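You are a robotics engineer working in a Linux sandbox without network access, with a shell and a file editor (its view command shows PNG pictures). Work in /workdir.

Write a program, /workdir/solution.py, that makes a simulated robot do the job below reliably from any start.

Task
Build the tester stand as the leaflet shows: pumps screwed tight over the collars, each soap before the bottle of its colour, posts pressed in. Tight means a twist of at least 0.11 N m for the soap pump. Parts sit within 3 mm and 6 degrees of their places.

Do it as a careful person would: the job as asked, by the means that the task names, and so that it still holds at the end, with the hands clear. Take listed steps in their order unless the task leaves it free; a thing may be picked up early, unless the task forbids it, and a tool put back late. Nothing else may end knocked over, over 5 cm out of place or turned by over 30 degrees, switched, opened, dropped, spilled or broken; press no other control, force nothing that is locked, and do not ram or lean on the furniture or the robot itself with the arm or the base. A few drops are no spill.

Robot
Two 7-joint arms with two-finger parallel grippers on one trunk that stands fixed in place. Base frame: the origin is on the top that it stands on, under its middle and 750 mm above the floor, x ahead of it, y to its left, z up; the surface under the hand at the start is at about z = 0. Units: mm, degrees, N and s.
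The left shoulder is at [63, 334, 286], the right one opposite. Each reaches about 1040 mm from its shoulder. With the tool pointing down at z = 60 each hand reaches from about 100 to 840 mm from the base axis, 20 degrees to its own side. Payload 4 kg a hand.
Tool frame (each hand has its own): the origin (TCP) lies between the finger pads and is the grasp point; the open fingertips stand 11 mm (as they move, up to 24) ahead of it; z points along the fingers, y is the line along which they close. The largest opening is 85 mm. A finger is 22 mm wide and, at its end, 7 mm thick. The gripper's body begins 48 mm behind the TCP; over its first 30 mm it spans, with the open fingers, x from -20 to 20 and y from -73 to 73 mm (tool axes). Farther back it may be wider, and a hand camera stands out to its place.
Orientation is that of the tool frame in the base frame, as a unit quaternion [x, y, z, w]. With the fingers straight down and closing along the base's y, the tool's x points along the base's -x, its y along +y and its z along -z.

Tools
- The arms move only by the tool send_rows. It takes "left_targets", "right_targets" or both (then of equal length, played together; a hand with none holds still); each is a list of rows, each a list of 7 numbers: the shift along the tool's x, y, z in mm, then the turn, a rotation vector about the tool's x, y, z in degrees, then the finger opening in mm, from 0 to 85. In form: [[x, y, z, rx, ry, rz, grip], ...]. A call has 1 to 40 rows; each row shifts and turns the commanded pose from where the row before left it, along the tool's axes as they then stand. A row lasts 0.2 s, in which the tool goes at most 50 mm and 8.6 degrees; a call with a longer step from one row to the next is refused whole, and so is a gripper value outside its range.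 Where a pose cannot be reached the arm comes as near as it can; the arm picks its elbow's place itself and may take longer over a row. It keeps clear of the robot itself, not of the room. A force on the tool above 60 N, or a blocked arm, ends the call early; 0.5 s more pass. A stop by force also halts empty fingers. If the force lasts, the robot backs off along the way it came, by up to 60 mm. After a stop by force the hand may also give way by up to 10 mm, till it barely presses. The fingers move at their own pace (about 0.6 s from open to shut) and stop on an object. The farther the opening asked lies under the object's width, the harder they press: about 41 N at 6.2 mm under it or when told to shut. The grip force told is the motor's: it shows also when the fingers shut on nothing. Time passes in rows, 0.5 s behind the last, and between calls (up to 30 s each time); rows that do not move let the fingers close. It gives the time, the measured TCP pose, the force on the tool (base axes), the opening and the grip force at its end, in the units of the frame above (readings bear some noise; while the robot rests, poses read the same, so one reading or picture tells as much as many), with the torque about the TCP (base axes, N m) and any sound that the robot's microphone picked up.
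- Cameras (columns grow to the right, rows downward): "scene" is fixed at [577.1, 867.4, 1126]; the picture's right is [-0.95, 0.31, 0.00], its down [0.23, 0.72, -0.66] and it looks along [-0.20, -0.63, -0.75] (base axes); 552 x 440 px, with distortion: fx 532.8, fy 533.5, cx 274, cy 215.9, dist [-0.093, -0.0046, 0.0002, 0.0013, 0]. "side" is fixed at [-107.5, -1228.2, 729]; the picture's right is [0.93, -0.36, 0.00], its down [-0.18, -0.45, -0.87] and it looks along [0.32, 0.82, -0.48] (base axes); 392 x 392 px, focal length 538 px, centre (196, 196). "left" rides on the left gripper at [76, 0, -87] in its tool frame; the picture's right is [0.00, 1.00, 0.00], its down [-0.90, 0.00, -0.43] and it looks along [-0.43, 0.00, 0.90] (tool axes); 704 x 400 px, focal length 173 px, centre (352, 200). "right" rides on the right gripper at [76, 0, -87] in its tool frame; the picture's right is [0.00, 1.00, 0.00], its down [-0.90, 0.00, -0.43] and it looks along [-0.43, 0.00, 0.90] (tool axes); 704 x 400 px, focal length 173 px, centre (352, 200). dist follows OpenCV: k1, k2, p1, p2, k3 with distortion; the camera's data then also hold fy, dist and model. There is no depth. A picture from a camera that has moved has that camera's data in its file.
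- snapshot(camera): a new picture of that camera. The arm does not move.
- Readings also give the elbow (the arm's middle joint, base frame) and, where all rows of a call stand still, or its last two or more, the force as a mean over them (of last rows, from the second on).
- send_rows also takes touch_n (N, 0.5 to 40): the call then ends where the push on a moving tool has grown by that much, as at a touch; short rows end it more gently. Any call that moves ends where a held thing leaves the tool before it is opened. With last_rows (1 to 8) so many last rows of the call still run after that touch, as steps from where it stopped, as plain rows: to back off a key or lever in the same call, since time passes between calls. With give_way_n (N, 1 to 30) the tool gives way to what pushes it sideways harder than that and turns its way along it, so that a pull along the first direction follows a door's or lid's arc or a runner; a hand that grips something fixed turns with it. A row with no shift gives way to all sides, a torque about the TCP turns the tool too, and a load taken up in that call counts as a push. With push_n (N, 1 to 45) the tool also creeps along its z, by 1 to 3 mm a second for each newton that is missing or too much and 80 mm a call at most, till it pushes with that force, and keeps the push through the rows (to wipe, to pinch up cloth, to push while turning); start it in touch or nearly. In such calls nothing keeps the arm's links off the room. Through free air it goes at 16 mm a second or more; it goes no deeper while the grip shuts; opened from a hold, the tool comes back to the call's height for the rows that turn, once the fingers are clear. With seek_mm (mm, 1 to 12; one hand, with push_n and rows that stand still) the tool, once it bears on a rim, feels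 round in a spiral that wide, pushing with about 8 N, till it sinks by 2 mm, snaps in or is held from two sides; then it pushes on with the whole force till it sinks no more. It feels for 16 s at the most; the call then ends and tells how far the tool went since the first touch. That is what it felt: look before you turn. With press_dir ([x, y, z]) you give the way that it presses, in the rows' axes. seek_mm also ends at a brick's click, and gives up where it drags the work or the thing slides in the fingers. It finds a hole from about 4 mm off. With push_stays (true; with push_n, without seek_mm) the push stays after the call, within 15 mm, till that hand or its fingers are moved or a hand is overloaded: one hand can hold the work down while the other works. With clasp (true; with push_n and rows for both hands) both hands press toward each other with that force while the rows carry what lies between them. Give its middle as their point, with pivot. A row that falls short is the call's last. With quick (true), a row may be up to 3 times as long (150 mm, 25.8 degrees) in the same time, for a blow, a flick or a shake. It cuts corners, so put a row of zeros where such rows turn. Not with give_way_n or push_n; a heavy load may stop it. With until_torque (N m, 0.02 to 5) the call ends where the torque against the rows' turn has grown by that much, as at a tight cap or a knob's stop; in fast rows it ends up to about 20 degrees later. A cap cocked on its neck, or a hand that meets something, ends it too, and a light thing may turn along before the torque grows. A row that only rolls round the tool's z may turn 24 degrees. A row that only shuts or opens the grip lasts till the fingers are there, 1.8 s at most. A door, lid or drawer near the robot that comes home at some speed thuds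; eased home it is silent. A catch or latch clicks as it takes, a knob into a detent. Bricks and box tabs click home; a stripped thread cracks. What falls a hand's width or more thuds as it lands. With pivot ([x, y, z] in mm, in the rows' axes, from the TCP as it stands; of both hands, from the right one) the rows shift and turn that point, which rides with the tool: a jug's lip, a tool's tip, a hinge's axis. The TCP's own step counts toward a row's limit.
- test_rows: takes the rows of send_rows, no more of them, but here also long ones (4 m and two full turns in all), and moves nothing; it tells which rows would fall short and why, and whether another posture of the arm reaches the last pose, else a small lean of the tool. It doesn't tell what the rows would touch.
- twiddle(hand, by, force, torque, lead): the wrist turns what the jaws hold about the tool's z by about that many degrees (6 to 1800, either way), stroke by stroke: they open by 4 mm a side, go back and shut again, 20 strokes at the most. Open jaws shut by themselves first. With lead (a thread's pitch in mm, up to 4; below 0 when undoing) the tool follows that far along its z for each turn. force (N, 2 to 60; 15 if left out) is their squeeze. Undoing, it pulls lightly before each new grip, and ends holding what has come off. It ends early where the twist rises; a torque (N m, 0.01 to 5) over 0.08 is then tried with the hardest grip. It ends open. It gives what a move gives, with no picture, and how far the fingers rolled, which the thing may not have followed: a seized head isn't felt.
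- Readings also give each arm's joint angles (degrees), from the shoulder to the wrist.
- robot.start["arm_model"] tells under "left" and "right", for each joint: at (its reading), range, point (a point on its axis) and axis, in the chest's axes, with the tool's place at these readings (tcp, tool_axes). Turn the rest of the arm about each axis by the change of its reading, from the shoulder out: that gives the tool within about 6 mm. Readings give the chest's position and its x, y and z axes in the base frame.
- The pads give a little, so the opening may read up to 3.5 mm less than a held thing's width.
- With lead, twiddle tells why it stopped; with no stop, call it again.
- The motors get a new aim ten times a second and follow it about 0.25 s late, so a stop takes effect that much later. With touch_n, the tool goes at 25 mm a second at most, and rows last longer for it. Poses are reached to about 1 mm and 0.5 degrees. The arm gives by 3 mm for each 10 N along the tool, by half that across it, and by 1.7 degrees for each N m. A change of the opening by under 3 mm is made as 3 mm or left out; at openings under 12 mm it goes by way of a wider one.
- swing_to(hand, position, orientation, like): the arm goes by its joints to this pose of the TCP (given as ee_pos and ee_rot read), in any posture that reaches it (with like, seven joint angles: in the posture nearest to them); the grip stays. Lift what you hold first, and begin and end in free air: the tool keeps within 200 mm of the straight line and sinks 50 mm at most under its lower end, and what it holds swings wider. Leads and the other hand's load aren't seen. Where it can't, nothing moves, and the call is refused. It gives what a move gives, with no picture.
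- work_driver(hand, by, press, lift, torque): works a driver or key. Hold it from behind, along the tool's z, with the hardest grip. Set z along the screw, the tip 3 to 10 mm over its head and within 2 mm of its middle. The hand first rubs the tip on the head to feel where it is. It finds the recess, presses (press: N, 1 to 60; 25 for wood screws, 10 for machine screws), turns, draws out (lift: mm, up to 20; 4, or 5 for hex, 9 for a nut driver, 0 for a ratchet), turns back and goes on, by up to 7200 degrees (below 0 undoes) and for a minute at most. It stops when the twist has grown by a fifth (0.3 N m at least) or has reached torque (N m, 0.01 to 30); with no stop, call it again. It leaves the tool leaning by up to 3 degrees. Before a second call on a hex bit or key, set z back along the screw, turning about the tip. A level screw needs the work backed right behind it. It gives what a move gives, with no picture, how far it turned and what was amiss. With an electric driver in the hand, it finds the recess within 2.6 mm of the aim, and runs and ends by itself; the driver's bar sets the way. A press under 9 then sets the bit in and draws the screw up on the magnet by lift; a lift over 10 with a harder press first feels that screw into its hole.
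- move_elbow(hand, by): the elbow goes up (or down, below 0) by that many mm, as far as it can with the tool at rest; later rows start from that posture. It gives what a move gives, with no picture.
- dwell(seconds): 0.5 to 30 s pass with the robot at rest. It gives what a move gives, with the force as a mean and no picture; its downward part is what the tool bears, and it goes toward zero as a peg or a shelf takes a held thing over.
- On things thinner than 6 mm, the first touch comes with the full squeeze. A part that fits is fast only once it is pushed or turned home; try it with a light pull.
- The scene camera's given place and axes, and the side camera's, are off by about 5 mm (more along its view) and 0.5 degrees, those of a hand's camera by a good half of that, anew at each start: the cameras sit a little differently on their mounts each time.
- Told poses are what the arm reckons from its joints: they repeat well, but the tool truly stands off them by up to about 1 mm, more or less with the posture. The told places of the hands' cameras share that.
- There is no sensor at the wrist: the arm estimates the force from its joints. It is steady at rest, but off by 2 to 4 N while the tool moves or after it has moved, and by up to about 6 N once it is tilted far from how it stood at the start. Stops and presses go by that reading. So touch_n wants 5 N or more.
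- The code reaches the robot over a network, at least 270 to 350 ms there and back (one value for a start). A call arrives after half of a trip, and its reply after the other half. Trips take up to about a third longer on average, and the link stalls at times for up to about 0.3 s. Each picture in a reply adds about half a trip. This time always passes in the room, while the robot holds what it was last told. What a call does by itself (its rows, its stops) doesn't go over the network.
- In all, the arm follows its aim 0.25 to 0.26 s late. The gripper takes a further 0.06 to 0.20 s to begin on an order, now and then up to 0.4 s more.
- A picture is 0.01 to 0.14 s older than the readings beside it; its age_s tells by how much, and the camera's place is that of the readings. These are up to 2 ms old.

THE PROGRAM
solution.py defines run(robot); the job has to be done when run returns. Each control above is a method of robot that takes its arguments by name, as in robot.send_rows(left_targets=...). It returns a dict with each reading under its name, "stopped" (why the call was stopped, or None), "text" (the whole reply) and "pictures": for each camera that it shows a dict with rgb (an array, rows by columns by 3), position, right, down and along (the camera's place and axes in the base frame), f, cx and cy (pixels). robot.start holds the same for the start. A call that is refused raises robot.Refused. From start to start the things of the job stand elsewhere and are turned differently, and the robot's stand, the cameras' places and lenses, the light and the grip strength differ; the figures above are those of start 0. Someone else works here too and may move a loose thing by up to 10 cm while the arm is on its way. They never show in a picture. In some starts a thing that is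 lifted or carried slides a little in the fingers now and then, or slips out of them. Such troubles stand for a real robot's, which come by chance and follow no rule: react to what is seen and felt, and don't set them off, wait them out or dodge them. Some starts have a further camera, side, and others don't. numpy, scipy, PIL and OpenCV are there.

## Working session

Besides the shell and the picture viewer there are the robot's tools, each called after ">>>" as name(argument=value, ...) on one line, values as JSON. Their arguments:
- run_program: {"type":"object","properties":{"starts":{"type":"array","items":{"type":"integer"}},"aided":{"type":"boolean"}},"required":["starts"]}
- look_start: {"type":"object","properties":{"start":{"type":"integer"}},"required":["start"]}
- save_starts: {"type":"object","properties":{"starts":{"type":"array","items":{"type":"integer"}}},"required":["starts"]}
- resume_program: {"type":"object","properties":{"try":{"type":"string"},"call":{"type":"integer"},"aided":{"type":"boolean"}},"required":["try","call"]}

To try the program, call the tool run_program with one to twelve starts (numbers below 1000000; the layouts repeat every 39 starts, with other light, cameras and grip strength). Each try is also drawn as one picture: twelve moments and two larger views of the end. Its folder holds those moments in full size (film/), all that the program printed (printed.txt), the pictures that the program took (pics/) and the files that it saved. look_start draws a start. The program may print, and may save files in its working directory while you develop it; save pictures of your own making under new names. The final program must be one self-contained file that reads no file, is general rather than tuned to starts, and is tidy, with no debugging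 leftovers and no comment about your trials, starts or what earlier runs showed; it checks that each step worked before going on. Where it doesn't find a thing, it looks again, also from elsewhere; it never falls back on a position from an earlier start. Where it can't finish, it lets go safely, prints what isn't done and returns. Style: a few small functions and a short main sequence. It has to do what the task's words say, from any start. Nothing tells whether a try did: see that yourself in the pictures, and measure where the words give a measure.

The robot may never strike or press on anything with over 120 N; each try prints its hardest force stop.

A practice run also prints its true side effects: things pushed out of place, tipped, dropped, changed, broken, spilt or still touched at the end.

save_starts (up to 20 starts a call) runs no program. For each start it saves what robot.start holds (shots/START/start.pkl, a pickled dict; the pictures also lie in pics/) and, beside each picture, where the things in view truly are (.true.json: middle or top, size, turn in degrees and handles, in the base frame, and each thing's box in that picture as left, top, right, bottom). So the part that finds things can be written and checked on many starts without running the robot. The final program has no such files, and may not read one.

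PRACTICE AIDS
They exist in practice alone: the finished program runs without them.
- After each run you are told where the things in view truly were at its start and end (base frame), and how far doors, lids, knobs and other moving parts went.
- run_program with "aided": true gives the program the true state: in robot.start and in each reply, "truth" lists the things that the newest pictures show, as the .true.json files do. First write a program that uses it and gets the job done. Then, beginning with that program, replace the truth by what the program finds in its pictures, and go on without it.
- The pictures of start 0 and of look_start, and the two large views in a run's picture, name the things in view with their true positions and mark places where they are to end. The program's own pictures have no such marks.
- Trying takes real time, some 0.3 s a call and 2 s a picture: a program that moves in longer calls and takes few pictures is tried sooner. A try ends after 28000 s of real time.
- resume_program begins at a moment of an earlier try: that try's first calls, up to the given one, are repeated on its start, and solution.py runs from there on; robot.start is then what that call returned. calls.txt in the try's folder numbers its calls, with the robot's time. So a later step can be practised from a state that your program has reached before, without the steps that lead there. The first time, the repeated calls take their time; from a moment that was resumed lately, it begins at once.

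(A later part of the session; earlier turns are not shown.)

```bash
cd /workdir; for s in 0 1 4 5 10 12 22 23 28; do echo "== $s"; grep TROUBLE runs/028_start$s/log.txt | cut -c1-110 | head -5; done; grep -h sought runs/028_start*/log.txt | awk '{printf "%s ", $5}'; echo; grep -h "sits dish" runs/028_start*/log.txt | grep -o "tilt [0-9]*" | sort | uniq -c
```

```text
== 0
#328 t1103 c90 TROUBLE pump at [38, 19] there is no way for the right arm  
#330 t1107 c96 TROUBLE pump at [38, 19] there is no way for the right arm  
#334 t1131 c102 TROUBLE pump at [38, 19] the right arm did not get to its goal: None  
#340 t1160 c110 TROUBLE pump at [38, 19] no hand gets at the pump  
== 1
#169 t542 c55 TROUBLE pump at [-106, 19] the pump does not go into its place  
#429 t1450 c113 TROUBLE pump at [38, 19] the pump is not on its bottle  
#480 t1627 c140 TROUBLE pump at [38, 19] the pump does not go into its place  
#498 t1680 c156 TROUBLE pump at [38, 19] no hand gets at the pump  
#511 t1734 c184 TROUBLE pump at [38, 19] no hand gets at the pump  
== 4
#309 t1032 c131 TROUBLE pump at [38, 19] no hand gets at the pump  
#319 t1073 c155 TROUBLE pump at [38, 19] no hand gets at the pump  
#367 t1206 c198 TROUBLE pump at [38, 19] the left arm did not get to its goal: None  
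#382 t1254 c213 TROUBLE pump at [38, 19] no hand gets at the pump  
#394 t1292 c231 TROUBLE pump at [38, 19] no hand gets at the pump  
== 5
#368 t1228 c103 TROUBLE pump at [38, 19] the base is not where it was  
#372 t1234 c103 TROUBLE pump at [38, 19] the pump is not on its bottle  
#495 t1617 c205 TROUBLE dish at [-106, -62] the dish does not come up  
#644 t2046 c266 TROUBLE post at [-100, 79] the post is not where it was  
#667 t2112 c308 TROUBLE post at [-100, 79] no hand gets at the post  
== 10
#70 t214 c36 TROUBLE yellow bottle at [-106, 19] the yellow bottle slipped out of the fingers  
#92 t257 c47 TROUBLE yellow bottle at [-106, 19] no hand gets at the yellow bottle  
#104 t282 c55 TROUBLE yellow bottle at [-106, 19] no hand gets at the yellow bottle  
#116 t305 c61 TROUBLE yellow bottle at [-106, 19] no hand gets at the yellow bottle  
#128 t329 c66 TROUBLE yellow bottle at [-106, 19] no hand gets at the yellow bottle  
== 12
#416 t1370 c122 TROUBLE pump at [38, 19] the base is not where it was  
#420 t1376 c123 TROUBLE pump at [38, 19] the pump is not on its bottle  
#443 t1449 c148 TROUBLE pump at [38, 19] the fingers met something on their way to the pump  
#453 t1470 c156 TROUBLE pump at [38, 19] the pump is not where it was  
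#510 t1690 c194 TROUBLE pump at [38, 19] the pump does not go into its place  
== 22
#364 t1205 c109 TROUBLE pump at [38, 19] the fingers met something on their way to the pump  
#376 t1237 c117 TROUBLE pump at [38, 19] the fingers met something on their way to the pump  
#406 t1330 c134 TROUBLE pump at [38, 19] there is no way for the right arm  
== 23
#130 t349 c50 TROUBLE collar at [38, 19] the collar slipped out of the fingers  
#537 t1729 c148 TROUBLE dish at [-34, -62] the dish slipped out of the fingers  
#558 t1799 c160 TROUBLE dish at [-34, -62] the fingers did not get hold of the dish  
== 28
#327 t1111 c86 TROUBLE pump at [38, 19] the pump is not where it was  
-0.40 -0.20 -0.40 0.40 -0.00 6.10 3.72 -0.80 -0.70 -1.50 -0.20 -0.20 -1.00 
     35 tilt 0
```

```bash
cd /workdir; wc -l src/*.py; ls; ls dev
```

```text
   70 src/a_head.py
  143 src/b_view.py
  143 src/c_things.py
  106 src/d_fit.py
   95 src/d_search.py
  143 src/e_arm.py
  205 src/f_plan.py
  247 src/g_world.py
  472 src/h_job.py
 1624 total
__pycache__
build.sh
dev
pics
runs
shots
solution.py
src
src_023
src_024
src_025
start0
view
D0.pkl
Ds.pkl
base.py
cal0.pkl
cap.py
chk.py
common.py
dbg.py
dims.py
dims2.py
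dims3.py
dims4.py
ed.py
errs.py
fake.py
feas.py
lay.py
leaf.py
lg.sh
lib.py
mont.py
noroute.pkl
only_survey.py
ortho0.py
sh.py
short.py
spot.py
survey0.py
t1.py
t10.py
t11.py
t12.py
t13.py
t14.py
t15.py
t16.py
t17.py
t2.py
t3.py
t30.py
t31.py
t32.py
t33.py
t34.py
t35.py
t36.py
t4.py
t5.py
t6.py
t7.py
t8.py
t9.py
tab.py
tab2.py
u1.py
u2.py
u3.py
u4.py
u5.py
u6.py
u7.py
u8.py
v.py
w.py
w0.pkl
w1.pkl
w10.pkl
w11.pkl
w14.pkl
w18.pkl
w2.pkl
w20.pkl
w22.pkl
w3.pkl
w37.pkl
w6.pkl
x1.py
x2.py
xh.py
```

```bash
cd /workdir; cat src/h_job.py
```

```text
# ---------------------------------------------------------------- picking and placing

DEPTHS = {"bottle": 24, "collar": 22, "pump": 77, "dish": 8, "soap": 13, "holder": 24, "post": 26, "sign": 14}


def look_from(world, arm, T, height, sides=False):
    """A picture from this height over the tool's pose T; with sides, two more that tell depths."""
    views = []
    for side in (70, -70) if sides else ():
        aside = T @ pose([0, side, 0])
        if arm.ease(shifted(aside, UP * (max(height - aside[2, 3], 0) + 60))) > 0:
            with suppress(Trouble):
                travel(world, arm, aside, height)
                views.append(arm.look())
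    travel(world, arm, T, height)
    return views + [arm.look()]


def hover(world, thing, choose):
    """Brings a hand just over the thing, looking on the way down; gives the plan that choose makes for it."""
    views, plan = [], choose()
    for rise in (130, 50, 50, 50, 50, 50):
        if plan.cost == np.inf:
            break
        arm, before = plan.arm, thing.centre
        arm.opening = 85.0
        sides = thing.kind == "sign" or rise < 100 and (thing.kind == "post" or not stands(thing.T))
        fresh = look_from(world, arm, plan.pick, plan.pick[2, 3] + rise, sides)
        if not find(world, thing, fresh, world.area(before, 150)):
            raise Trouble(f"the {thing} is not where it was")
        steady = norm(thing.centre - before) < 10
        views = views * int(steady) + fresh
        thing.T = judge(thing, thing.T, world.covers(views, thing))[1]
        plan = choose()
        note("plan", thing, thing.T, plan.cost, plan.arm and plan.arm.hand, plan.pick, plan.put, plan.width)
        if rise < 100 and steady and plan.arm is arm:
            if norm((plan.pick - arm.T)[:2, 3]) < 15 and norm((plan.pick - arm.T)[:3, :3]) < 0.4:
                return plan
    raise Trouble(f"no hand gets at the {thing}")


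def descend(arm, T, step, touch):
    """Lines the tool up over the pose and lowers it there, or till it touches; tells how far it stayed short."""
    above = shifted(T, UP * (arm.T[2, 3] - T[2, 3]))
    arm.follow(line(arm.T, above, 10, 4) + line(above, T, step), touch_n=touch)
    return arm.T[2, 3] - T[2, 3]


def lift(arm, rise):
    """Draws the held thing straight up, unless something holds it back."""
    if arm.move(shifted(arm.T, rise * UP), 4, touch_n=9):
        raise Trouble(f"the {arm.held} does not come up")


def take(world, thing, choose):
    """Grasps the thing and lifts it clear."""
    plan = hover(world, thing, choose)
    arm = plan.arm
    arm.grip(openings(thing.kind, plan.width)[0])
    if descend(arm, plan.pick, 5, 8) > 2.5:
        raise Trouble(f"the fingers met something on their way to the {thing}")
    arm.grip(0)
    if not max(plan.width - 4, 1.5) < arm.width < plan.width + 2.5:
        raise Trouble(f"the fingers did not get hold of the {thing}")
    error = inv(arm.T) @ plan.pick  # the pads make good what of it lies across them
    arm.held = thing
    arm.hold = pose(error[:3, 3] * [1, 0, 1], 0, heading(error[[2, 0], 2])) @ inv(plan.pick) @ thing.T
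    lift(arm, 100 if thing.kind == "post" else 45)
    return plan


def check_hold(arm, view):
    """Sees whether the held thing has slid down in the fingers."""
    thing, before = arm.held, arm.held.T
    if thing.kind == "sign":  # the camera sees only its edge
        return
    pads = pose(apply(arm.T, (fingertip(arm.width) - 6) * UP), heading(arm.T[:, 1]) - 90)
    sigma = [1.5, 0.2, 4, 0.2, 0.7, 0.2] if thing.kind == "pump" else [0.3, 0.2, 5, 0.2, 0.4, 0.2]
    match = refine(thing, {view: view.cover([])}, sigma, (8, 5, 3, 2, 2), pads)
    change = inv(pads) @ thing.T @ inv(before) @ pads
    note("hold", thing, match, change[:3, 3], Rotation.from_matrix(change[:3, :3]).as_rotvec(degrees=True)[1])
    if match > 0.25 and norm(change[:3, 3]) > 2:
        arm.hold = inv(arm.T) @ thing.T
    thing.T = arm.T @ arm.hold


def aim(arm, goal, near):
    """The tool's pose next to near that has the held thing at the goal."""
    spin, period = spin_of(inv(goal) @ near @ arm.hold), PERIODS.get(arm.held.kind)
    return goal @ pose(yaw=period * round(spin / period) if period else spin) @ inv(arm.hold)


def press(arm, force, **options):
    """Pushes straight down till the tool bears the force."""
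    for _ in range(4):
        arm.follow([arm.T] * 5, push_n=force, press_dir=(-arm.T[2, :3]).tolist(), **options)
        if options or arm.told("wrist_force")[2] > 0.75 * force:
            break


def line_up(world, arm, near, step):
    """Brings the held thing just over the step's place, looking on the way down; gives the tool's pose at home."""
    depth = DEPTHS[step.kind]
    for _ in range(3):
        T = aim(arm, step.goal(), near)
        view, = look_from(world, arm, T, T[2, 3] + depth + 30)
        check_hold(arm, view)
        if track(world, [view], step.carriers):
            break
        find_base(world)
    descend(arm, shifted(aim(arm, step.goal(), near), UP * (depth + 8)), 5, 8)
    view = arm.look()
    check_hold(arm, view)
    track(world, [view], step.carriers)
    return aim(arm, step.goal(), near)


def push_home(arm, kind, T):
    """Presses what has entered its place down to the tool's pose T; tells whether that was all it needs."""
    if kind == "post":
        upright = lean_of(arm.T) > 130  # a hand that lies flat would press with its knuckles
        for force in (28, 40) if upright else ():
            if "snap" not in arm.heard:
                press(arm, force)
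        return "snap" in arm.heard or upright and arm.T[2, 3] - T[2, 3] < 3
    if kind != "pump" and arm.T[2, 3] - T[2, 3] > (1.2 if kind == "dish" else 2.5):
        press(arm, 10, seek_mm=3)
        note("sought", arm.T[2, 3] - T[2, 3], (arm.T - T)[:2, 3])
    return True


def insert(world, arm, near, step):
    """Lowers the held thing into the step's place; a tube that misses is tried at a slant. Tells whether it is home."""
    depth, is_pump = DEPTHS[step.kind], step.kind == "pump"
    for attempt, slant in enumerate((5, -10, 5) if is_pump else (0, 0, 0)):
        T = line_up(world, arm, near, step)
        arm.heard, fits = "", min(depth - 3, 10)
        short = descend(arm, shifted(T, -4 * UP), 3, 6) - 4
        if fits < short < 40 and (attempt or is_pump):
            press(arm, 8, seek_mm=4)
        if not is_pump:
            press(arm, 10)
        note("short", short, arm.T[2, 3] - T[2, 3], (arm.T - T)[:2, 3])
        if arm.T[2, 3] - T[2, 3] < fits:
            return push_home(arm, step.kind, T)
        lift(arm, T[2, 3] + depth + 15 - arm.T[2, 3])
        pads = pose((fingertip(arm.width) - 6) * UP)
        arm.hold = pads @ pose(pitch=slant) @ inv(pads) @ arm.hold
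    raise Trouble(f"the {arm.held} does not go into its place")


def release(arm, rise=60):
    """Opens the fingers and lifts them off."""
    arm.grip(openings(arm.held.kind, round(arm.width))[1] if arm.held else max(arm.opening, arm.told("width") + 8))
    arm.follow(line(arm.T, shifted(arm.T, rise * UP), 12))


def lay_down(world, arm, goals):
    """Leaves the held thing at the easiest of these goals."""
    thing = arm.held
    poses, width = np.array([turned(thing.kind, T, np.arange(0, 180, 10)) for T in goals]), round(arm.width)
    tools = poses @ inv(arm.hold)
    cost = strain(arm, world.relief(arm, [thing]), tools, hand_skin(openings(thing.kind, width)[1], width))
    cost += 2 * np.abs(tools[..., 2, 1])
    if cost.min() == np.inf:
        raise Trouble(f"there is no room for the {thing}")
    best = np.unravel_index(cost.argmin(), cost.shape)
    check_hold(arm, *look_from(world, arm, tools[best], tools[best][2, 3] + 40))
    descend(arm, shifted(aim(arm, poses[best], tools[best]), -8 * UP), 4, 6)
    release(arm)
    thing.T = poses[best]


def set_aside(world, thing, goal):
    plan = take(world, thing, lambda: relay_plan(world, thing, goal))
    thing.detours += 1
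    lay_down(world, plan.arm, [plan.goal])


def misplacement(thing, goal):
    """By how many mm and degrees a thing is off its goal."""
    error = inv(goal) @ thing.T
    spin = abs(wrap(spin_of(error), PERIODS.get(thing.kind, 1e-6)))
    return norm(apply(error, thing.middle * UP) - thing.middle * UP), max(lean_of(error), spin)


def sits(world, thing, step, views):
    """Tells whether the views show the thing in the step's place."""
    covers, goal = world.covers(views, thing), step.goal()
    goal = goal @ pose(yaw=PERIODS.get(thing.kind, 0) * round(spin_of(inv(goal) @ thing.T) / PERIODS.get(thing.kind, 1)))
    thing.T = goal
    match = refine(thing, covers, [2, 2, 2, 3, 3, 3], (6, 4, 2, 2))
    merit = match * contrast(thing, thing.T[None], covers)[0]
    shift, turn = misplacement(thing, goal)
    note("sits", thing, match, merit, shift, turn, (inv(goal) @ thing.T)[:3, 3])
    if merit < 0.4 * LEAST_MERIT[thing.kind] or shift > 3.5 or turn > 6:
        return False
    thing.T = goal
    return True


def confirm(world, arm, thing, step):
    """Looks whether the thing that was let go sits right; in doubt, also from both sides."""
    for sides in (thing.kind == "sign", True):
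        views = look_from(world, arm, arm.T, arm.T[2, 3], True) if sides else [arm.look()]
        track(world, views, step.carriers)
        if sits(world, thing, step, views):
            return
    raise Trouble(f"the {thing} does not sit right")


# ---------------------------------------------------------------- screwing a pump on

THREAD, PITCH, TWIST = 728.0, 3.0, 0.18
SEATED, TIGHT = 98.5, 92.0  # heights of the cap


def nozzle_error(world, pump, to_come):
    """How far the pump is to be turned so that its nozzle faces the front after the turn that is to come."""
    return wrap(to_come - 90 - spin_of(inv(world.base.T) @ pump.T))


def rested(T):
    """The pose of a loose pump near T: it is either seated on its thread or caught on the bottle's lip."""
    return shifted(T, UP * (SEATED + 5 * (T[2, 3] > SEATED + 2.5) - T[2, 3]))


def sight_pump(world, step):
    """Looks straight down on the pump to see that it is on its bottle, and where its nozzle points."""
    pump, bottle = step.thing, step.host
    arm, T = vantage(world, pump.centre, 270)
    arm.opening = 85.0
    views = look_from(world, arm, T, T[2, 3])
    if not track(world, views, step.carriers[:1]):
        find_base(world)
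        raise Trouble("the base is not where it was")
    covers, height = world.covers(views, pump), pump.T[2, 3] - bottle.T[2, 3]
    poses = np.array([bottle.T @ pose(height * UP, yaw) for yaw in range(0, 360, 3)])
    spout = support(apply(poses, np.mgrid[15:23:2, -2:3:2, 36:37].reshape(3, -1).T), "white", covers).mean(1)
    best = poses[gaussian_filter1d(spout, 2, mode="wrap").argmax()]
    pump.T = best
    match = refine(pump, covers, [1, 1, 2, 2, 2, 3], (4, 3, 2, 2), pose(best[:3, 3]))
    note("pump", match, spout.max(), np.median(spout), inv(bottle.T) @ pump.T, "nozzle", spin_of(inv(world.base.T) @ best), spin_of(inv(world.base.T) @ pump.T))
    pump.T = best @ pose(yaw=spin_of(inv(best) @ pump.T))
    if match < 0.3 or np.ptp(spout) < 0.3:
        pump.placed, pump.last, pump.T, step.thing = False, pump.centre, None, None
        raise Trouble("the pump is not on its bottle")


def stroke_plan(world, pump, by, back=0):
    """The arm and grasp for the longest stroke toward this turn of the pump, after one back, and how long it is."""
    best, steps = [], np.r_[0, back, np.copysign(np.arange(10, 181, 10), by)]
    for arm in world.arms:
        relief = world.relief(arm, [pump])
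        for yaw in np.add.outer([0, 180], [0, -15, 15, -30, 30]).ravel():
            poses = np.array([pump.T @ tool((4.5 + fingertip(28.7)) * UP, yaw + step) for step in steps])
            cost = strain(arm, relief, poses, hand_skin(46, 28.7))
            spin = arm.posture(poses)[0][:, 6]
            free = np.cumprod((cost < np.inf) & (np.abs(spin - spin[0]) < 200)).sum()
            length = min(10 * (free - 2), abs(by))
            cost = cost[0] - length / 30 + abs(wrap(yaw, 180)) / 60 + 2 * (arm is not world.active)
            best.append((cost if length > 0 else np.inf, arm, poses[0], np.copysign(length, by)))
    cost, *stroke = min(best, key=lambda option: option[0])
    if cost == np.inf:
        raise Trouble("no hand can turn the pump")
    return stroke


def reach_cap(world, arm, T):
    """Puts open fingers round the pump's cap."""
    arm.opening = 44.0
    travel(world, arm, T, T[2, 3] + 50)
    arm.opening = 44.0
    if descend(arm, T, 5, 8) > 2.5:
        raise Trouble("the fingers met something on their way to the pump's cap")


def seat_pump(world, pump, turn):
    """Lifts the loose pump off its thread, turns it, and presses it on again."""
    arm, T, by = stroke_plan(world, pump, turn, 25)
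    reach_cap(world, arm, T)
    arm.grip(0)
    if not 25 < arm.width < 31:
        raise Trouble("the fingers did not get hold of the pump's cap")
    start = arm.T[2, 3]
    arm.move(shifted(T, 8 * UP), 3)
    turns = np.r_[8, 16, np.linspace(25, by, int(abs(by - 25) / 8) + 2)]
    arm.follow([shifted(T, 8 * UP) @ pose(yaw=-turn) for turn in turns])
    descend(arm, shifted(T @ pose(yaw=-by), -9 * UP), 2, 6)
    z = arm.T[2, 3]
    press(arm, 8, seek_mm=3)
    note("seat", by, z - start, arm.T[2, 3] - start, (arm.T - T)[:2, 3])
    pump.T = rested(pump.T @ pose(UP * (arm.T[2, 3] - start), by))
    arm.opening = 44.0
    release(arm, 50)


def screw(world, step):
    """Screws the pump down, stroke by stroke, till the wrist feels it tight."""
    pump, lag = step.thing, 0
    sight_pump(world, step)
    for _ in range(5 if pump.T[2, 3] > SEATED - 0.1 else 0):
        seat_pump(world, pump, nozzle_error(world, pump, THREAD) + lag)
        expected = pump.T
        sight_pump(world, step)
        lag = np.clip(spin_of(inv(pump.T) @ expected), -20, 20)
        note("lag", lag, nozzle_error(world, pump, THREAD), pump.T[2, 3])
        if abs(nozzle_error(world, pump, THREAD)) < 3.5 and pump.T[2, 3] < SEATED + 1:
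            break
    total = 0
    for _ in range(10):
        arm, T, by = stroke_plan(world, pump, -180)
        reach_cap(world, arm, T)
        stopped = arm.call("twiddle", hand=arm.hand, by=max(float(-by), 6), force=15, torque=TWIST, lead=PITCH)
        rolled = abs(arm.reading["fingers rolled"])
        pump.T = pump.T @ pose(-UP * min(PITCH * rolled / 360, pump.T[2, 3] - TIGHT), -rolled)
        total += rolled
        note("stroke", by, rolled, total, stopped, (arm.T - T)[:3, 3])
        arm.opening = float(arm.told("width"))
        arm.follow(line(arm.T, shifted(arm.T, 50 * UP), 12))
        if stopped and "torque" in stopped:
            return sight_pump(world, step)
    raise Trouble("the pump does not get tight")


# ---------------------------------------------------------------- the job

class Step:
    """A part's place in the frame of the base; needs are the steps whose parts carry it."""

    def __init__(self, base, kind, position, colour=None, needs=()):
        self.base, self.kind, self.place, self.colour, self.needs = base, kind, pose(position), colour, needs
        self.thing, self.done = None, False

    def __repr__(self):
        return f"{self.colour or ''} {self.kind} at {self.place[:2, 3].astype(int).tolist()}".strip()

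    def takes(self, thing):
        return not self.thing and thing.kind == self.kind and self.colour in (None, thing.colour)

    @property
    def carriers(self):
        """The parts on whose axis this one sits."""
        return [need.thing for need in self.needs if self.kind != "sign"]

    @property
    def host(self):
        return self.carriers[0] if self.carriers else None

    def goal(self):
        T = self.base.T @ self.place
        return shifted(T, (self.host.T - T)[:3, 3] * [1, 1, 0]) if self.host else T


def leaflet_steps(base):
    """The steps in the leaflet's order. Seen from the front, the base's x points to the right and its y to the back."""
    lanes = (-106, -34, 38)
    bottles = [Step(base, "bottle", [x, 19, 12], colour) for x, colour in zip(lanes, SCENTS)]
    collars = [Step(base, "collar", [x, 19, 82], None, [bottle]) for x, bottle in zip(lanes, bottles)]
    pumps = [Step(base, "pump", [x, 19, SEATED], None, needs) for x, *needs in zip(lanes, bottles, collars)]
    dishes = [Step(base, "dish", [x, -62.6, 12]) for x in lanes]
    soaps = [Step(base, "soap", [x, -62.6, 17], colour, [dish]) for x, colour, dish in zip(lanes, SCENTS, dishes)]
    posts = [Step(base, "post", [x, 79, 10]) for x in (-100, 100)]
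    holder, sign = Step(base, "holder", [112, 19, 12]), Step(base, "sign", [0, 79, 136], None, posts)
    return [*bottles, *collars, *pumps, *dishes, *soaps, holder, *posts, sign]


def obstacle(world, thing, goal, stuck):
    """A loose thing that leans on this one or, if that is stuck, keeps the hand off it."""
    near = sorted((other for other in world.loose() if other.T is not None and other is not thing),
                  key=lambda other: thing.distance(apply(other.T, other.skin)).min())[:3]
    for count, other in enumerate(near, 1):
        points = apply(other.T, other.skin)
        touches = thing.distance(points[points[:, 2] > 0.5 * thing.centre[2]]).min(initial=FAR) < 4
        leans = other.kind == "pump" != thing.kind and touches and (lean_of(other.T) < 85 or thing.centre[2] < 15)
        blocks = stuck and min(best_plan(world, thing, [goal], 0, near[:count]).cost,
                               relay_plan(world, thing, goal, near[:count]).cost) < np.inf
        if (leans or blocks) and relay_plan(world, other, goal).cost < np.inf:
            return other
    return None


def in_stock(world, step):
    """The loose parts for the step whose places are known; where there is none, one is searched for."""
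    parts = [thing for thing in world.loose() if step.takes(thing)]
    if all(thing.T is None for thing in parts):
        search(world, [max(parts, key=lambda thing: thing.last is not None)])
    return [thing for thing in parts if thing.T is not None]


def fetch(world, steps, step):
    """Makes one move toward the step: its part goes into its place, or else something is first set aside."""
    goal = step.goal()
    costs = {thing: best_plan(world, thing, [goal]).cost for thing in in_stock(world, step)}
    for thing in sorted(costs, key=costs.get):
        detour = relay_plan(world, thing, goal).cost + 3 * thing.detours if costs[thing] > 5 else np.inf
        stuck = min(costs[thing], detour) == np.inf
        other = obstacle(world, thing, goal, stuck)
        note("STEP", step, thing.T, np.array(list(costs.values())), detour, other)
        if other or not stuck:
            break
    if other:
        return set_aside(world, other, next(later for later in steps if later.takes(other)).goal())
    if stuck:
        review(world, thing.centre)
        raise Trouble(f"no hand gets at the {thing}")
    if detour < costs[thing]:
        return set_aside(world, thing, goal)
    plan = take(world, thing, lambda: best_plan(world, thing, [goal]))
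    home = insert(world, plan.arm, plan.put, step)
    release(plan.arm)
    if thing.kind == "pump":
        thing.T = rested(shifted(step.goal(), UP * (thing.T - step.goal())[2, 3]))
    elif thing.kind == "post":  # once it is fast in the base, it must not be taken again
        thing.T = step.goal()
    else:
        confirm(world, plan.arm, thing, step)
    if home:
        thing.placed, step.thing, step.done = True, thing, thing.kind != "pump"


def recover(world):
    """Frees the working hand after trouble; what it still holds goes onto the table. Looks for what got lost."""
    arm = world.active
    arm.mishaps.append(arm.T)
    try:
        if arm.held:
            lift(arm, arm.headroom(arm.T, min(260 - arm.T[2, 3], DEPTHS[arm.held.kind] + 20)))
            lay_down(world, arm, free_poses(world, arm.held))
    except Trouble as trouble:
        print(trouble)
        if arm.held:
            descend(arm, shifted(arm.T, -UP * arm.T[2, 3]), 5, 6)
    release(arm, arm.headroom(arm.T, min(260 - arm.T[2, 3], 60)))
    for thing in world.loose():
        if thing.T is None and thing.last is not None:
            review(world, thing.last)


def build(world, steps):
    for step in steps:
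        for _ in range(9):
            if step.done or not all(need.done for need in step.needs) or not (step.thing or in_stock(world, step)):
                break
            try:
                if step.thing:
                    screw(world, step)
                    step.done = True
                else:
                    fetch(world, steps, step)
            except FAULTS as trouble:
                print(f"{step}: {trouble}")
                note("TROUBLE", step, trouble, "" if isinstance(trouble, Trouble) else "BUG " + __import__("traceback").format_exc())
                with suppress(*FAULTS):
                    recover(world)


def run(robot):
    world = World(robot)
    steps = leaflet_steps(world.base)
    try:
        wake(world)
        search(world, [world.base] + world.loose())
        if world.base.T is None:
            raise Trouble("the base is not to be seen")
        build(world, steps)
        travel(world, world.active, world.active.rest)
    except FAULTS as trouble:
        print(trouble)
    print("not done:", [step for step in steps if not step.done])
```

```bash
cd /workdir; cat src/a_head.py src/c_things.py src/e_arm.py
```

```text
"""Builds the tester stand of the leaflet with two arms. Units: mm, degrees, N."""
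from collections import namedtuple
from contextlib import suppress
from functools import cache

import cv2
import numpy as np
from scipy.ndimage import gaussian_filter1d
from scipy.spatial import ConvexHull
from scipy.spatial.transform import Rotation

HANDS = ("left", "right")
UP = np.array([0.0, 0.0, 1.0])
FAR = 1e4
inv, norm = np.linalg.inv, np.linalg.norm


class Trouble(Exception):
    """A step did not work."""


FAULTS = (Trouble, ValueError, IndexError, cv2.error)  # a picture that shows nothing useful may also upset a fit


# ---------------------------------------------------------------- poses

def pose(position=(0, 0, 0), yaw=0.0, pitch=0.0, roll=0.0):
    """A 4 x 4 pose; it turns about z, then about the new y, then about the new z."""
    T = np.eye(4)
    T[:3, :3] = Rotation.from_euler("ZYZ", [yaw, pitch, roll], degrees=True).as_matrix()
    T[:3, 3] = position
    return T


def shifted(T, shift):
    T = T.copy()
    T[..., :3, 3] += shift
    return T


def twist(x):
    """The pose for a shift x[:3] and a rotation vector x[3:]."""
    x = np.array(x, float)
    T = np.tile(np.eye(4), x.shape[:-1] + (1, 1))
    T[..., :3, :3] = Rotation.from_rotvec(x[..., 3:], degrees=True).as_matrix()
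    T[..., :3, 3] = x[..., :3]
    return T


def apply(T, points):
    """The points moved by a pose, or by each of a stack of poses."""
    return points @ np.swapaxes(T[..., :3, :3], -1, -2) + (T[:3, 3] if T.ndim == 2 else T[:, None, :3, 3])


def heading(v):
    return np.degrees(np.arctan2(v[1], v[0]))


def wrap(angle, period=360.0):
    return (angle + period / 2) % period - period / 2


def spin_of(T):
    """How far a pose is turned about z, apart from its lean."""
    return heading([T[0, 0] + T[1, 1], T[1, 0] - T[0, 1]])


def lean_of(T):
    """How far the z axis of a pose, or of each of a stack, is off the upright."""
    return np.degrees(np.arccos(np.clip(T[..., 2, 2], -1, 1)))


# ---------------------------------------------------------------- shapes

def circle(radius, z, x=0.0, y=0.0, n=32):
    a = np.linspace(0, 2 * np.pi, n, endpoint=False)
    return np.c_[x + radius * np.cos(a), y + radius * np.sin(a), np.full(n, z)]


def rectangle(half_x, half_y, z, x=0.0, y=0.0):
    return np.array([[1, 1, 0], [-1, 1, 0], [-1, -1, 0], [1, -1, 0]]) * [half_x, half_y, 0] + [x, y, z]


def spread(a, b, spacing):
    """Arrays from a to b, both included, whose points lie at most that far apart."""
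    return np.linspace(a, b, int(np.max(norm(b - a, axis=-1)) / spacing) + 2)


class Solid:
    """A convex body between a lower and an upper rim; bevel breaks its edges."""

    def __init__(self, low, high, bevel=0.0):
        self.rims = np.array([low, high])
        self.centre = self.rims.mean((0, 1))
        cuts = 1 - np.eye(3) if len(low) == 4 else np.array([[0, 0, 1], [1, 1, 0]])
        self.corners = np.unique(np.vstack([self.inset(bevel * cut) for cut in cuts]).reshape(-1, 3), axis=0)
        self.planes = np.unique(ConvexHull(self.corners).equations.round(5), axis=0)

    def inset(self, cut):
        middle = np.concatenate([self.rims.mean(1, keepdims=True)[..., :2], np.full((2, 1, 1), self.centre[2])], -1)
        half = np.abs(self.rims - middle).max(1, keepdims=True)
        return middle + (self.rims - middle) * np.maximum(half - cut, 0.3) / half

    def skin(self, cut, spacing):
        """Points on the sides, which are first drawn in by cut."""
        rims = self.inset(cut)[:, ::1 if self.rims.shape[1] == 4 else 4]
        sides = [spread(rims[:, k - 1], rims[:, k], spacing)[1:] for k in range(rims.shape[1])]
        return spread(*np.vstack(sides).swapaxes(0, 1), spacing).reshape(-1, 3)

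    def distance(self, points):
        return (points @ self.planes[:, :3].T + self.planes[:, 3]).max(-1)


def box(z0, z1, half_x, half_y, x=0.0, y=0.0, bevel=0.0):
    return Solid(rectangle(half_x, half_y, z0, x, y), rectangle(half_x, half_y, z1, x, y), bevel)


def cylinder(z0, z1, radius, bevel=0.0):
    return Solid(circle(radius, z0), circle(radius, z1), bevel)


SHAPES = {
    "base": [box(0, 20, 155, 102), box(0, 36, 155, 58.5, y=43.5)],
    "bottle": [box(0, 70, 20, 20, bevel=2), cylinder(70, 92, 10.8)],
    "collar": [cylinder(0, 10, 19, 0.5)],
    "pump": [cylinder(0, 17, 14.4, 0.7), cylinder(17, 30, 4.2), cylinder(30, 40.5, 10, 0.8),
             box(32, 37, 7.5, 3.3, x=16), cylinder(-18.5, 0, 5.6, 0.8), cylinder(-71.5, -18, 2.3)],
    "dish": [cylinder(0, 18, 27.6, 1)],
    "soap": [cylinder(0, 22, 19.5, 2.5)],
    "holder": [cylinder(57, 61, 20), cylinder(61, 74, 13)],
    "post": [box(90, 140, 11, 8), box(0, 90, 11, 8)],
    "sign": [box(0, 62, 125, 1.5)],
    "foot": [box(0, 5, 40, 20), box(0, 24, 40, 8)],
    "rack": [box(80, 86, 132, 22), box(0, 4, 132, 28), box(0, 86, 2, 22, x=130), box(0, 86, 2, 22, x=-130)],
    "leaflet": [box(0, 3, 100, 210), Solid(rectangle(100, 210, 3), rectangle(2, 210, 264, x=46))],
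    "wall": [box(0, 1200, 150, 1400, x=150, y=800)],
    "carton": [box(0, 52, 37.5, 15)],
    "flag": [box(0, 24, 8, 11), box(24, 64, 1.5, 4), box(64, 104, 1.5, 19)],
    "column": [cylinder(0, 230, 48), cylinder(230, 650, 60)],
    "arm": [box(320, 800, 290, 75, x=220)],
    "mast": [cylinder(0, 55, 52), box(55, 102, 95, 34, x=-38),
             Solid(rectangle(25, 18, 100, x=-15), rectangle(30, 18, 900, x=-125))],
    "pads": [box(-25.8, 9.5, 10.25, 3.5, y=y) for y in (-46.3, 46.3)],
}
COLOURS = {"base": "wood", "collar": "red", "pump": "white", "dish": "white", "holder": "steel", "post": "black",
           "sign": "slate", "foot": "blue", "rack": "blue", "leaflet": "paper", "flag": "yellow", "pads": "dark"}
RIMS = {
    "base": [rectangle(20.7, 20.7, 34.4, x, 19) for x in (-106, -34, 38)]
    + [rectangle(11.4, 8.4, 34.4, x, 79) for x in (-100, 100)]
    + [circle(20.7, 34.6, 112, 19), rectangle(32.8, 19.8, 20.2, 113, -61)],
    "bottle": [circle(8.2, 92)],
    "collar": [circle(11.9, 10)],
}


class Thing:
    """A thing with its pose T, which is None while it isn't found."""

    def __init__(self, kind, T=None, colour=None):
        self.kind, self.T, self.colour, self.solids = kind, T, colour or COLOURS.get(kind), SHAPES[kind]
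        self.placed, self.last, self.detours = False, None, 0
        corners = np.vstack([solid.corners for solid in self.solids])
        self.middle = (corners.min(0) + corners.max(0)) / 2
        self.radius = norm(corners - self.middle, axis=1).max()
        spacing, gap = max(14, self.radius / 5), max(6, self.radius / 20)
        seen = self.solids[:1] if kind == "leaflet" else self.solids
        self.inner = np.vstack([solid.skin(gap / 2, spacing) for solid in seen])
        outer = np.vstack([solid.skin([-gap, -gap, 2], spacing * 1.3) for solid in seen])
        self.outer = outer[np.min([solid.distance(outer) for solid in self.solids], axis=0) > gap / 2]
        self.skin = np.vstack([solid.skin(0, spacing) for solid in self.solids])
        if kind == "holder":  # its body is a mirror, which pictures hardly show
            self.skin = np.vstack([self.skin, circle(20, 0, n=8)])

    def __repr__(self):
        return self.kind if self.kind in COLOURS else f"{self.colour} {self.kind}"

    @property
    def centre(self):
        return apply(self.T, self.middle)

    def distance(self, points):
        local = apply(inv(self.T), points)
        return np.min([solid.distance(local) for solid in self.solids], axis=0)


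def fingertip(opening):
    """How far the fingertips stand ahead of the TCP."""
    return 24.3 - 57.15 * (1 - np.cos(np.arcsin((opening / 2 - 5) / 57.15)))


@cache
def gripper(opening):
    """The hand's solids in the tool frame: eight for the fingers, two for the palm, then what stands farther back."""
    half, tip, knee = opening / 2, fingertip(opening), -60 - 0.3 * opening

    def face(z, inner, outer, half_x):
        return rectangle(half_x, (outer - inner) / 2, z, 0, (outer + inner) / 2)

    faces = [face(tip, half, half + 7.3, 11), face(tip - 36, half, half + 17, 11.5),
             face(tip - 46, half - 1, half + 33, 16), face(knee, 8, 66 + 0.12 * opening, 20), face(-98, 0, 70, 20)]
    fingers = [Solid(a * [1, side, 1], b * [1, side, 1]) for a, b in zip(faces, faces[1:]) for side in (1, -1)]
    return fingers + [Solid(rectangle(20, 19, -48), rectangle(30, 43, -85)), cylinder(-150, -90, 40),
                      box(-128, -81, 14, 19, x=-43), Solid(rectangle(18, 20, -87, 79), rectangle(30, 20, -125, 68)),
                      box(-170, -128, 22, 48, x=60), cylinder(-350, -150, 46)]


@cache
def hand_skin(opening, width):
    """Points on the hand, with its fingertips both at the opening and nearly closed on the width."""
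    solids = gripper(opening)
    tips = [solid.skin(0, 6) for solid in solids[:2] + gripper(min(width + 4, opening))[:2]]
    fronts = [solid.inset([cut, cut, 0]).reshape(-1, 3)[::3] for solid in solids[8:13] for cut in (8, 16)]
    return np.vstack(tips + fronts + [solid.skin(0, 14 if i < 13 else 30) for i, solid in enumerate(solids) if i > 1])


# ---------------------------------------------------------------- the arms

UPPER_ARM, FOREARM, HAND_LENGTH = 420.8, 314.3, 309.3
DOWN = np.diag([1.0, -1.0, -1.0, 1.0])
CAMERA = np.array([76.0, 0.0, -87.0])
LOWEST = np.array([-150, -120, -FAR, 18, -115, 5, -168])
HIGHEST = np.array([150, 120, FAR, 143, 115, 113, 168])


def tool(position, yaw, tilt=0.0):
    """The tool pointing down with its camera toward yaw; tilt leans its back end toward the camera's side."""
    return pose(position, yaw, tilt) @ DOWN


def line(A, B, step=45.0, turn=8.0):
    """Poses on the straight way from A to B, without A."""
    spin = Rotation.from_matrix(A[:3, :3].T @ B[:3, :3]).as_rotvec(degrees=True)
    shift = B[:3, 3] - A[:3, 3]
    n = int(max(norm(shift) / step, norm(spin) / turn)) + 1
    return [shifted(A @ twist(np.r_[0, 0, 0, spin * k / n]), shift * k / n) for k in range(1, n + 1)]


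class Arm:
    """An arm with its tool's pose T; what it holds has the pose hold in the tool frame."""

    def __init__(self, robot, hand):
        self.robot, self.hand, self.side = robot, hand, 1 if hand == "left" else -1
        self.shoulder = np.array([*robot.start["arm_model"][hand]["point"][0][:2], robot.start["chest position"][2]])
        self.column = Thing("column", pose(self.shoulder * [1, 1, 0]))
        self.opening, self.held, self.hold, self.rest, self.mishaps = 85.0, None, None, None, []
        self.lens, self.white = np.eye(4), table_colour(robot.start["pictures"][hand]["rgb"])
        self.heard = ""
        self.note(robot.start)

    def note(self, reading):
        self.reading = reading
        self.heard += str(reading.get("heard", ""))
        self.T = pose(self.told("ee_pos"))
        self.T[:3, :3] = Rotation.from_quat(self.told("ee_rot")).as_matrix()
        if self.held:
            self.held.T = self.T @ self.hold

    def told(self, name):
        return np.array(self.reading[f"{self.hand}_{name}"])

    def call(self, control, **arguments):
        try:
            self.note(getattr(self.robot, control)(**arguments))
        except self.robot.Refused as refusal:
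            raise Trouble(f"the {self.hand} arm refused a move: {refusal}") from None
        return self.reading["stopped"]

    def look(self):
        picture = self.robot.snapshot(camera=self.hand)["pictures"][self.hand]
        view = View(picture, table_colour(picture["rgb"], self.white))
        view.arm, view.tool, view.T = self, self.T, view.told @ self.lens
        view.mask_hand(round(float(self.told("width"))))
        return view

    def posture(self, T):
        """For poses of the tool, with the elbow up: the joint angles, the elbow and the wrist."""
        wrist = T[..., :3, 3] - HAND_LENGTH * T[..., :3, 2]
        d = wrist - self.shoulder
        span, turn = norm(d, axis=-1), np.arctan2(d[..., 1], d[..., 0])
        bend = np.arccos(np.clip((span ** 2 - UPPER_ARM ** 2 - FOREARM ** 2) / (2 * UPPER_ARM * FOREARM), -1, 1))
        lean = np.arccos(d[..., 2] / span) - np.arctan2(FOREARM * np.sin(bend), UPPER_ARM + FOREARM * np.cos(bend))
        elbow = self.shoulder + UPPER_ARM * np.stack(
            [np.sin(lean) * np.cos(turn), np.sin(lean) * np.sin(turn), np.cos(lean)], -1)
        forearm = Rotation.from_euler("ZY", np.stack([turn, lean + bend], -1)).as_matrix()
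        R = np.swapaxes(forearm, -1, -2) @ T[..., :3, :3]
        swivel, nod = np.arctan2(R[..., 1, 2], R[..., 0, 2]), np.arccos(np.clip(R[..., 2, 2], -1, 1))
        spin = np.arctan2(R[..., 0, 1] - R[..., 1, 0], -R[..., 0, 0] - R[..., 1, 1])
        joints = [-self.side * turn, lean, 0 * turn, bend, self.side * swivel, nod, self.side * (spin - swivel)]
        return np.degrees(np.stack(joints, -1)), elbow, wrist

    def ease(self, T):
        """How many degrees the joints stay off their limits; below 0 the pose is out of reach."""
        q = self.posture(T)[0]
        return np.minimum(HIGHEST - q, q - LOWEST).min(-1)

    def headroom(self, T, rise):
        """As much of this rise from the pose as the tool can make."""
        return next((z for z in np.arange(rise, 0, -5) if self.ease(shifted(T, z * UP)) > -2), 0)

    def follow(self, path, **options):
        """Sends the tool along the poses; tells why it was stopped, if it was."""
        poses = [self.T] + [T for A, B in zip([self.T, *path], path) for T in line(A, B, 49, 8.4)]
        steps = inv(poses[:-1]) @ poses[1:]
        turns = Rotation.from_matrix(steps[:, :3, :3]).as_rotvec(degrees=True)
        rows = np.c_[steps[:, :3, 3], turns, np.full(len(steps), self.opening)].tolist()
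        for first in range(0, len(rows), 40):
            stopped = self.call("send_rows", **{self.hand + "_targets": rows[first:first + 40]}, **options)
            if self.held and self.told("width") < self.width - 2.5:
                lost, self.held = self.held, None
                lost.last, lost.T = lost.centre, None
                raise Trouble(f"the {lost} slipped out of the fingers")
            if stopped:
                return stopped
        return None

    def move(self, T, step=45.0, **options):
        return self.follow(line(self.T, T, step), **options)

    def off(self, T):
        return norm(self.T[:3, 3] - T[:3, 3])

    def grip(self, opening):
        self.opening, self.held = min(opening, 85.0), None
        self.follow([self.T])
        self.width = float(self.told("width"))

    def swing(self, T):
        self.call("swing_to", hand=self.hand, position=T[:3, 3].tolist(), like=self.posture(T)[0].tolist(),
                  orientation=Rotation.from_matrix(T[:3, :3]).as_quat().tolist())

    def raise_elbow(self):
        sag = self.posture(self.T)[1][2] - self.told("elbow")[2]
        if sag > 35:
            self.call("move_elbow", hand=self.hand, by=float(sag))

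    def polar(self, T):
        """The wrist's bearing and distance from the shoulder, the tool's height, its lean and its spin."""
        d = T[:3, 3] - HAND_LENGTH * T[:3, 2] - self.shoulder
        R = pose(yaw=-heading(d)) @ T @ DOWN
        lean = Rotation.from_matrix((R @ pose(yaw=-spin_of(R)))[:3, :3]).as_rotvec(degrees=True)
        return np.array([heading(d), norm(d[:2]), T[2, 3], lean[0], lean[1], spin_of(R)])

    def from_polar(self, values):
        """The pose, or the stack of poses, for such values."""
        bearing, distance, height, lean_x, lean_y, spin = np.array(values, float).T[..., None]
        turn = np.array([0, 0, 0, 0, 0, 1])
        T = twist(bearing * turn) @ twist(np.concatenate([distance, 0 * spin, height, lean_x, lean_y, 0 * spin], -1))
        T = T @ twist(spin * turn) @ DOWN
        return shifted(T, (self.shoulder + HAND_LENGTH * T[..., :3, 2]) * [1, 1, 0])

    def arc(self, a, b):
        """Poses from the polar values a to b, some 10 mm apart."""
        d = b - a
        length = norm([np.radians(d[0]) * max(a[1], b[1]), d[1], d[2]]) + np.radians(norm(d[3:5])) * HAND_LENGTH
        n = max(length / 10.5, (abs(d[0] + d[5]) + norm(d[3:5])) / 2, abs(d[0]) / 2)
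        return self.from_polar(np.linspace(a, b, int(n) + 2))
```

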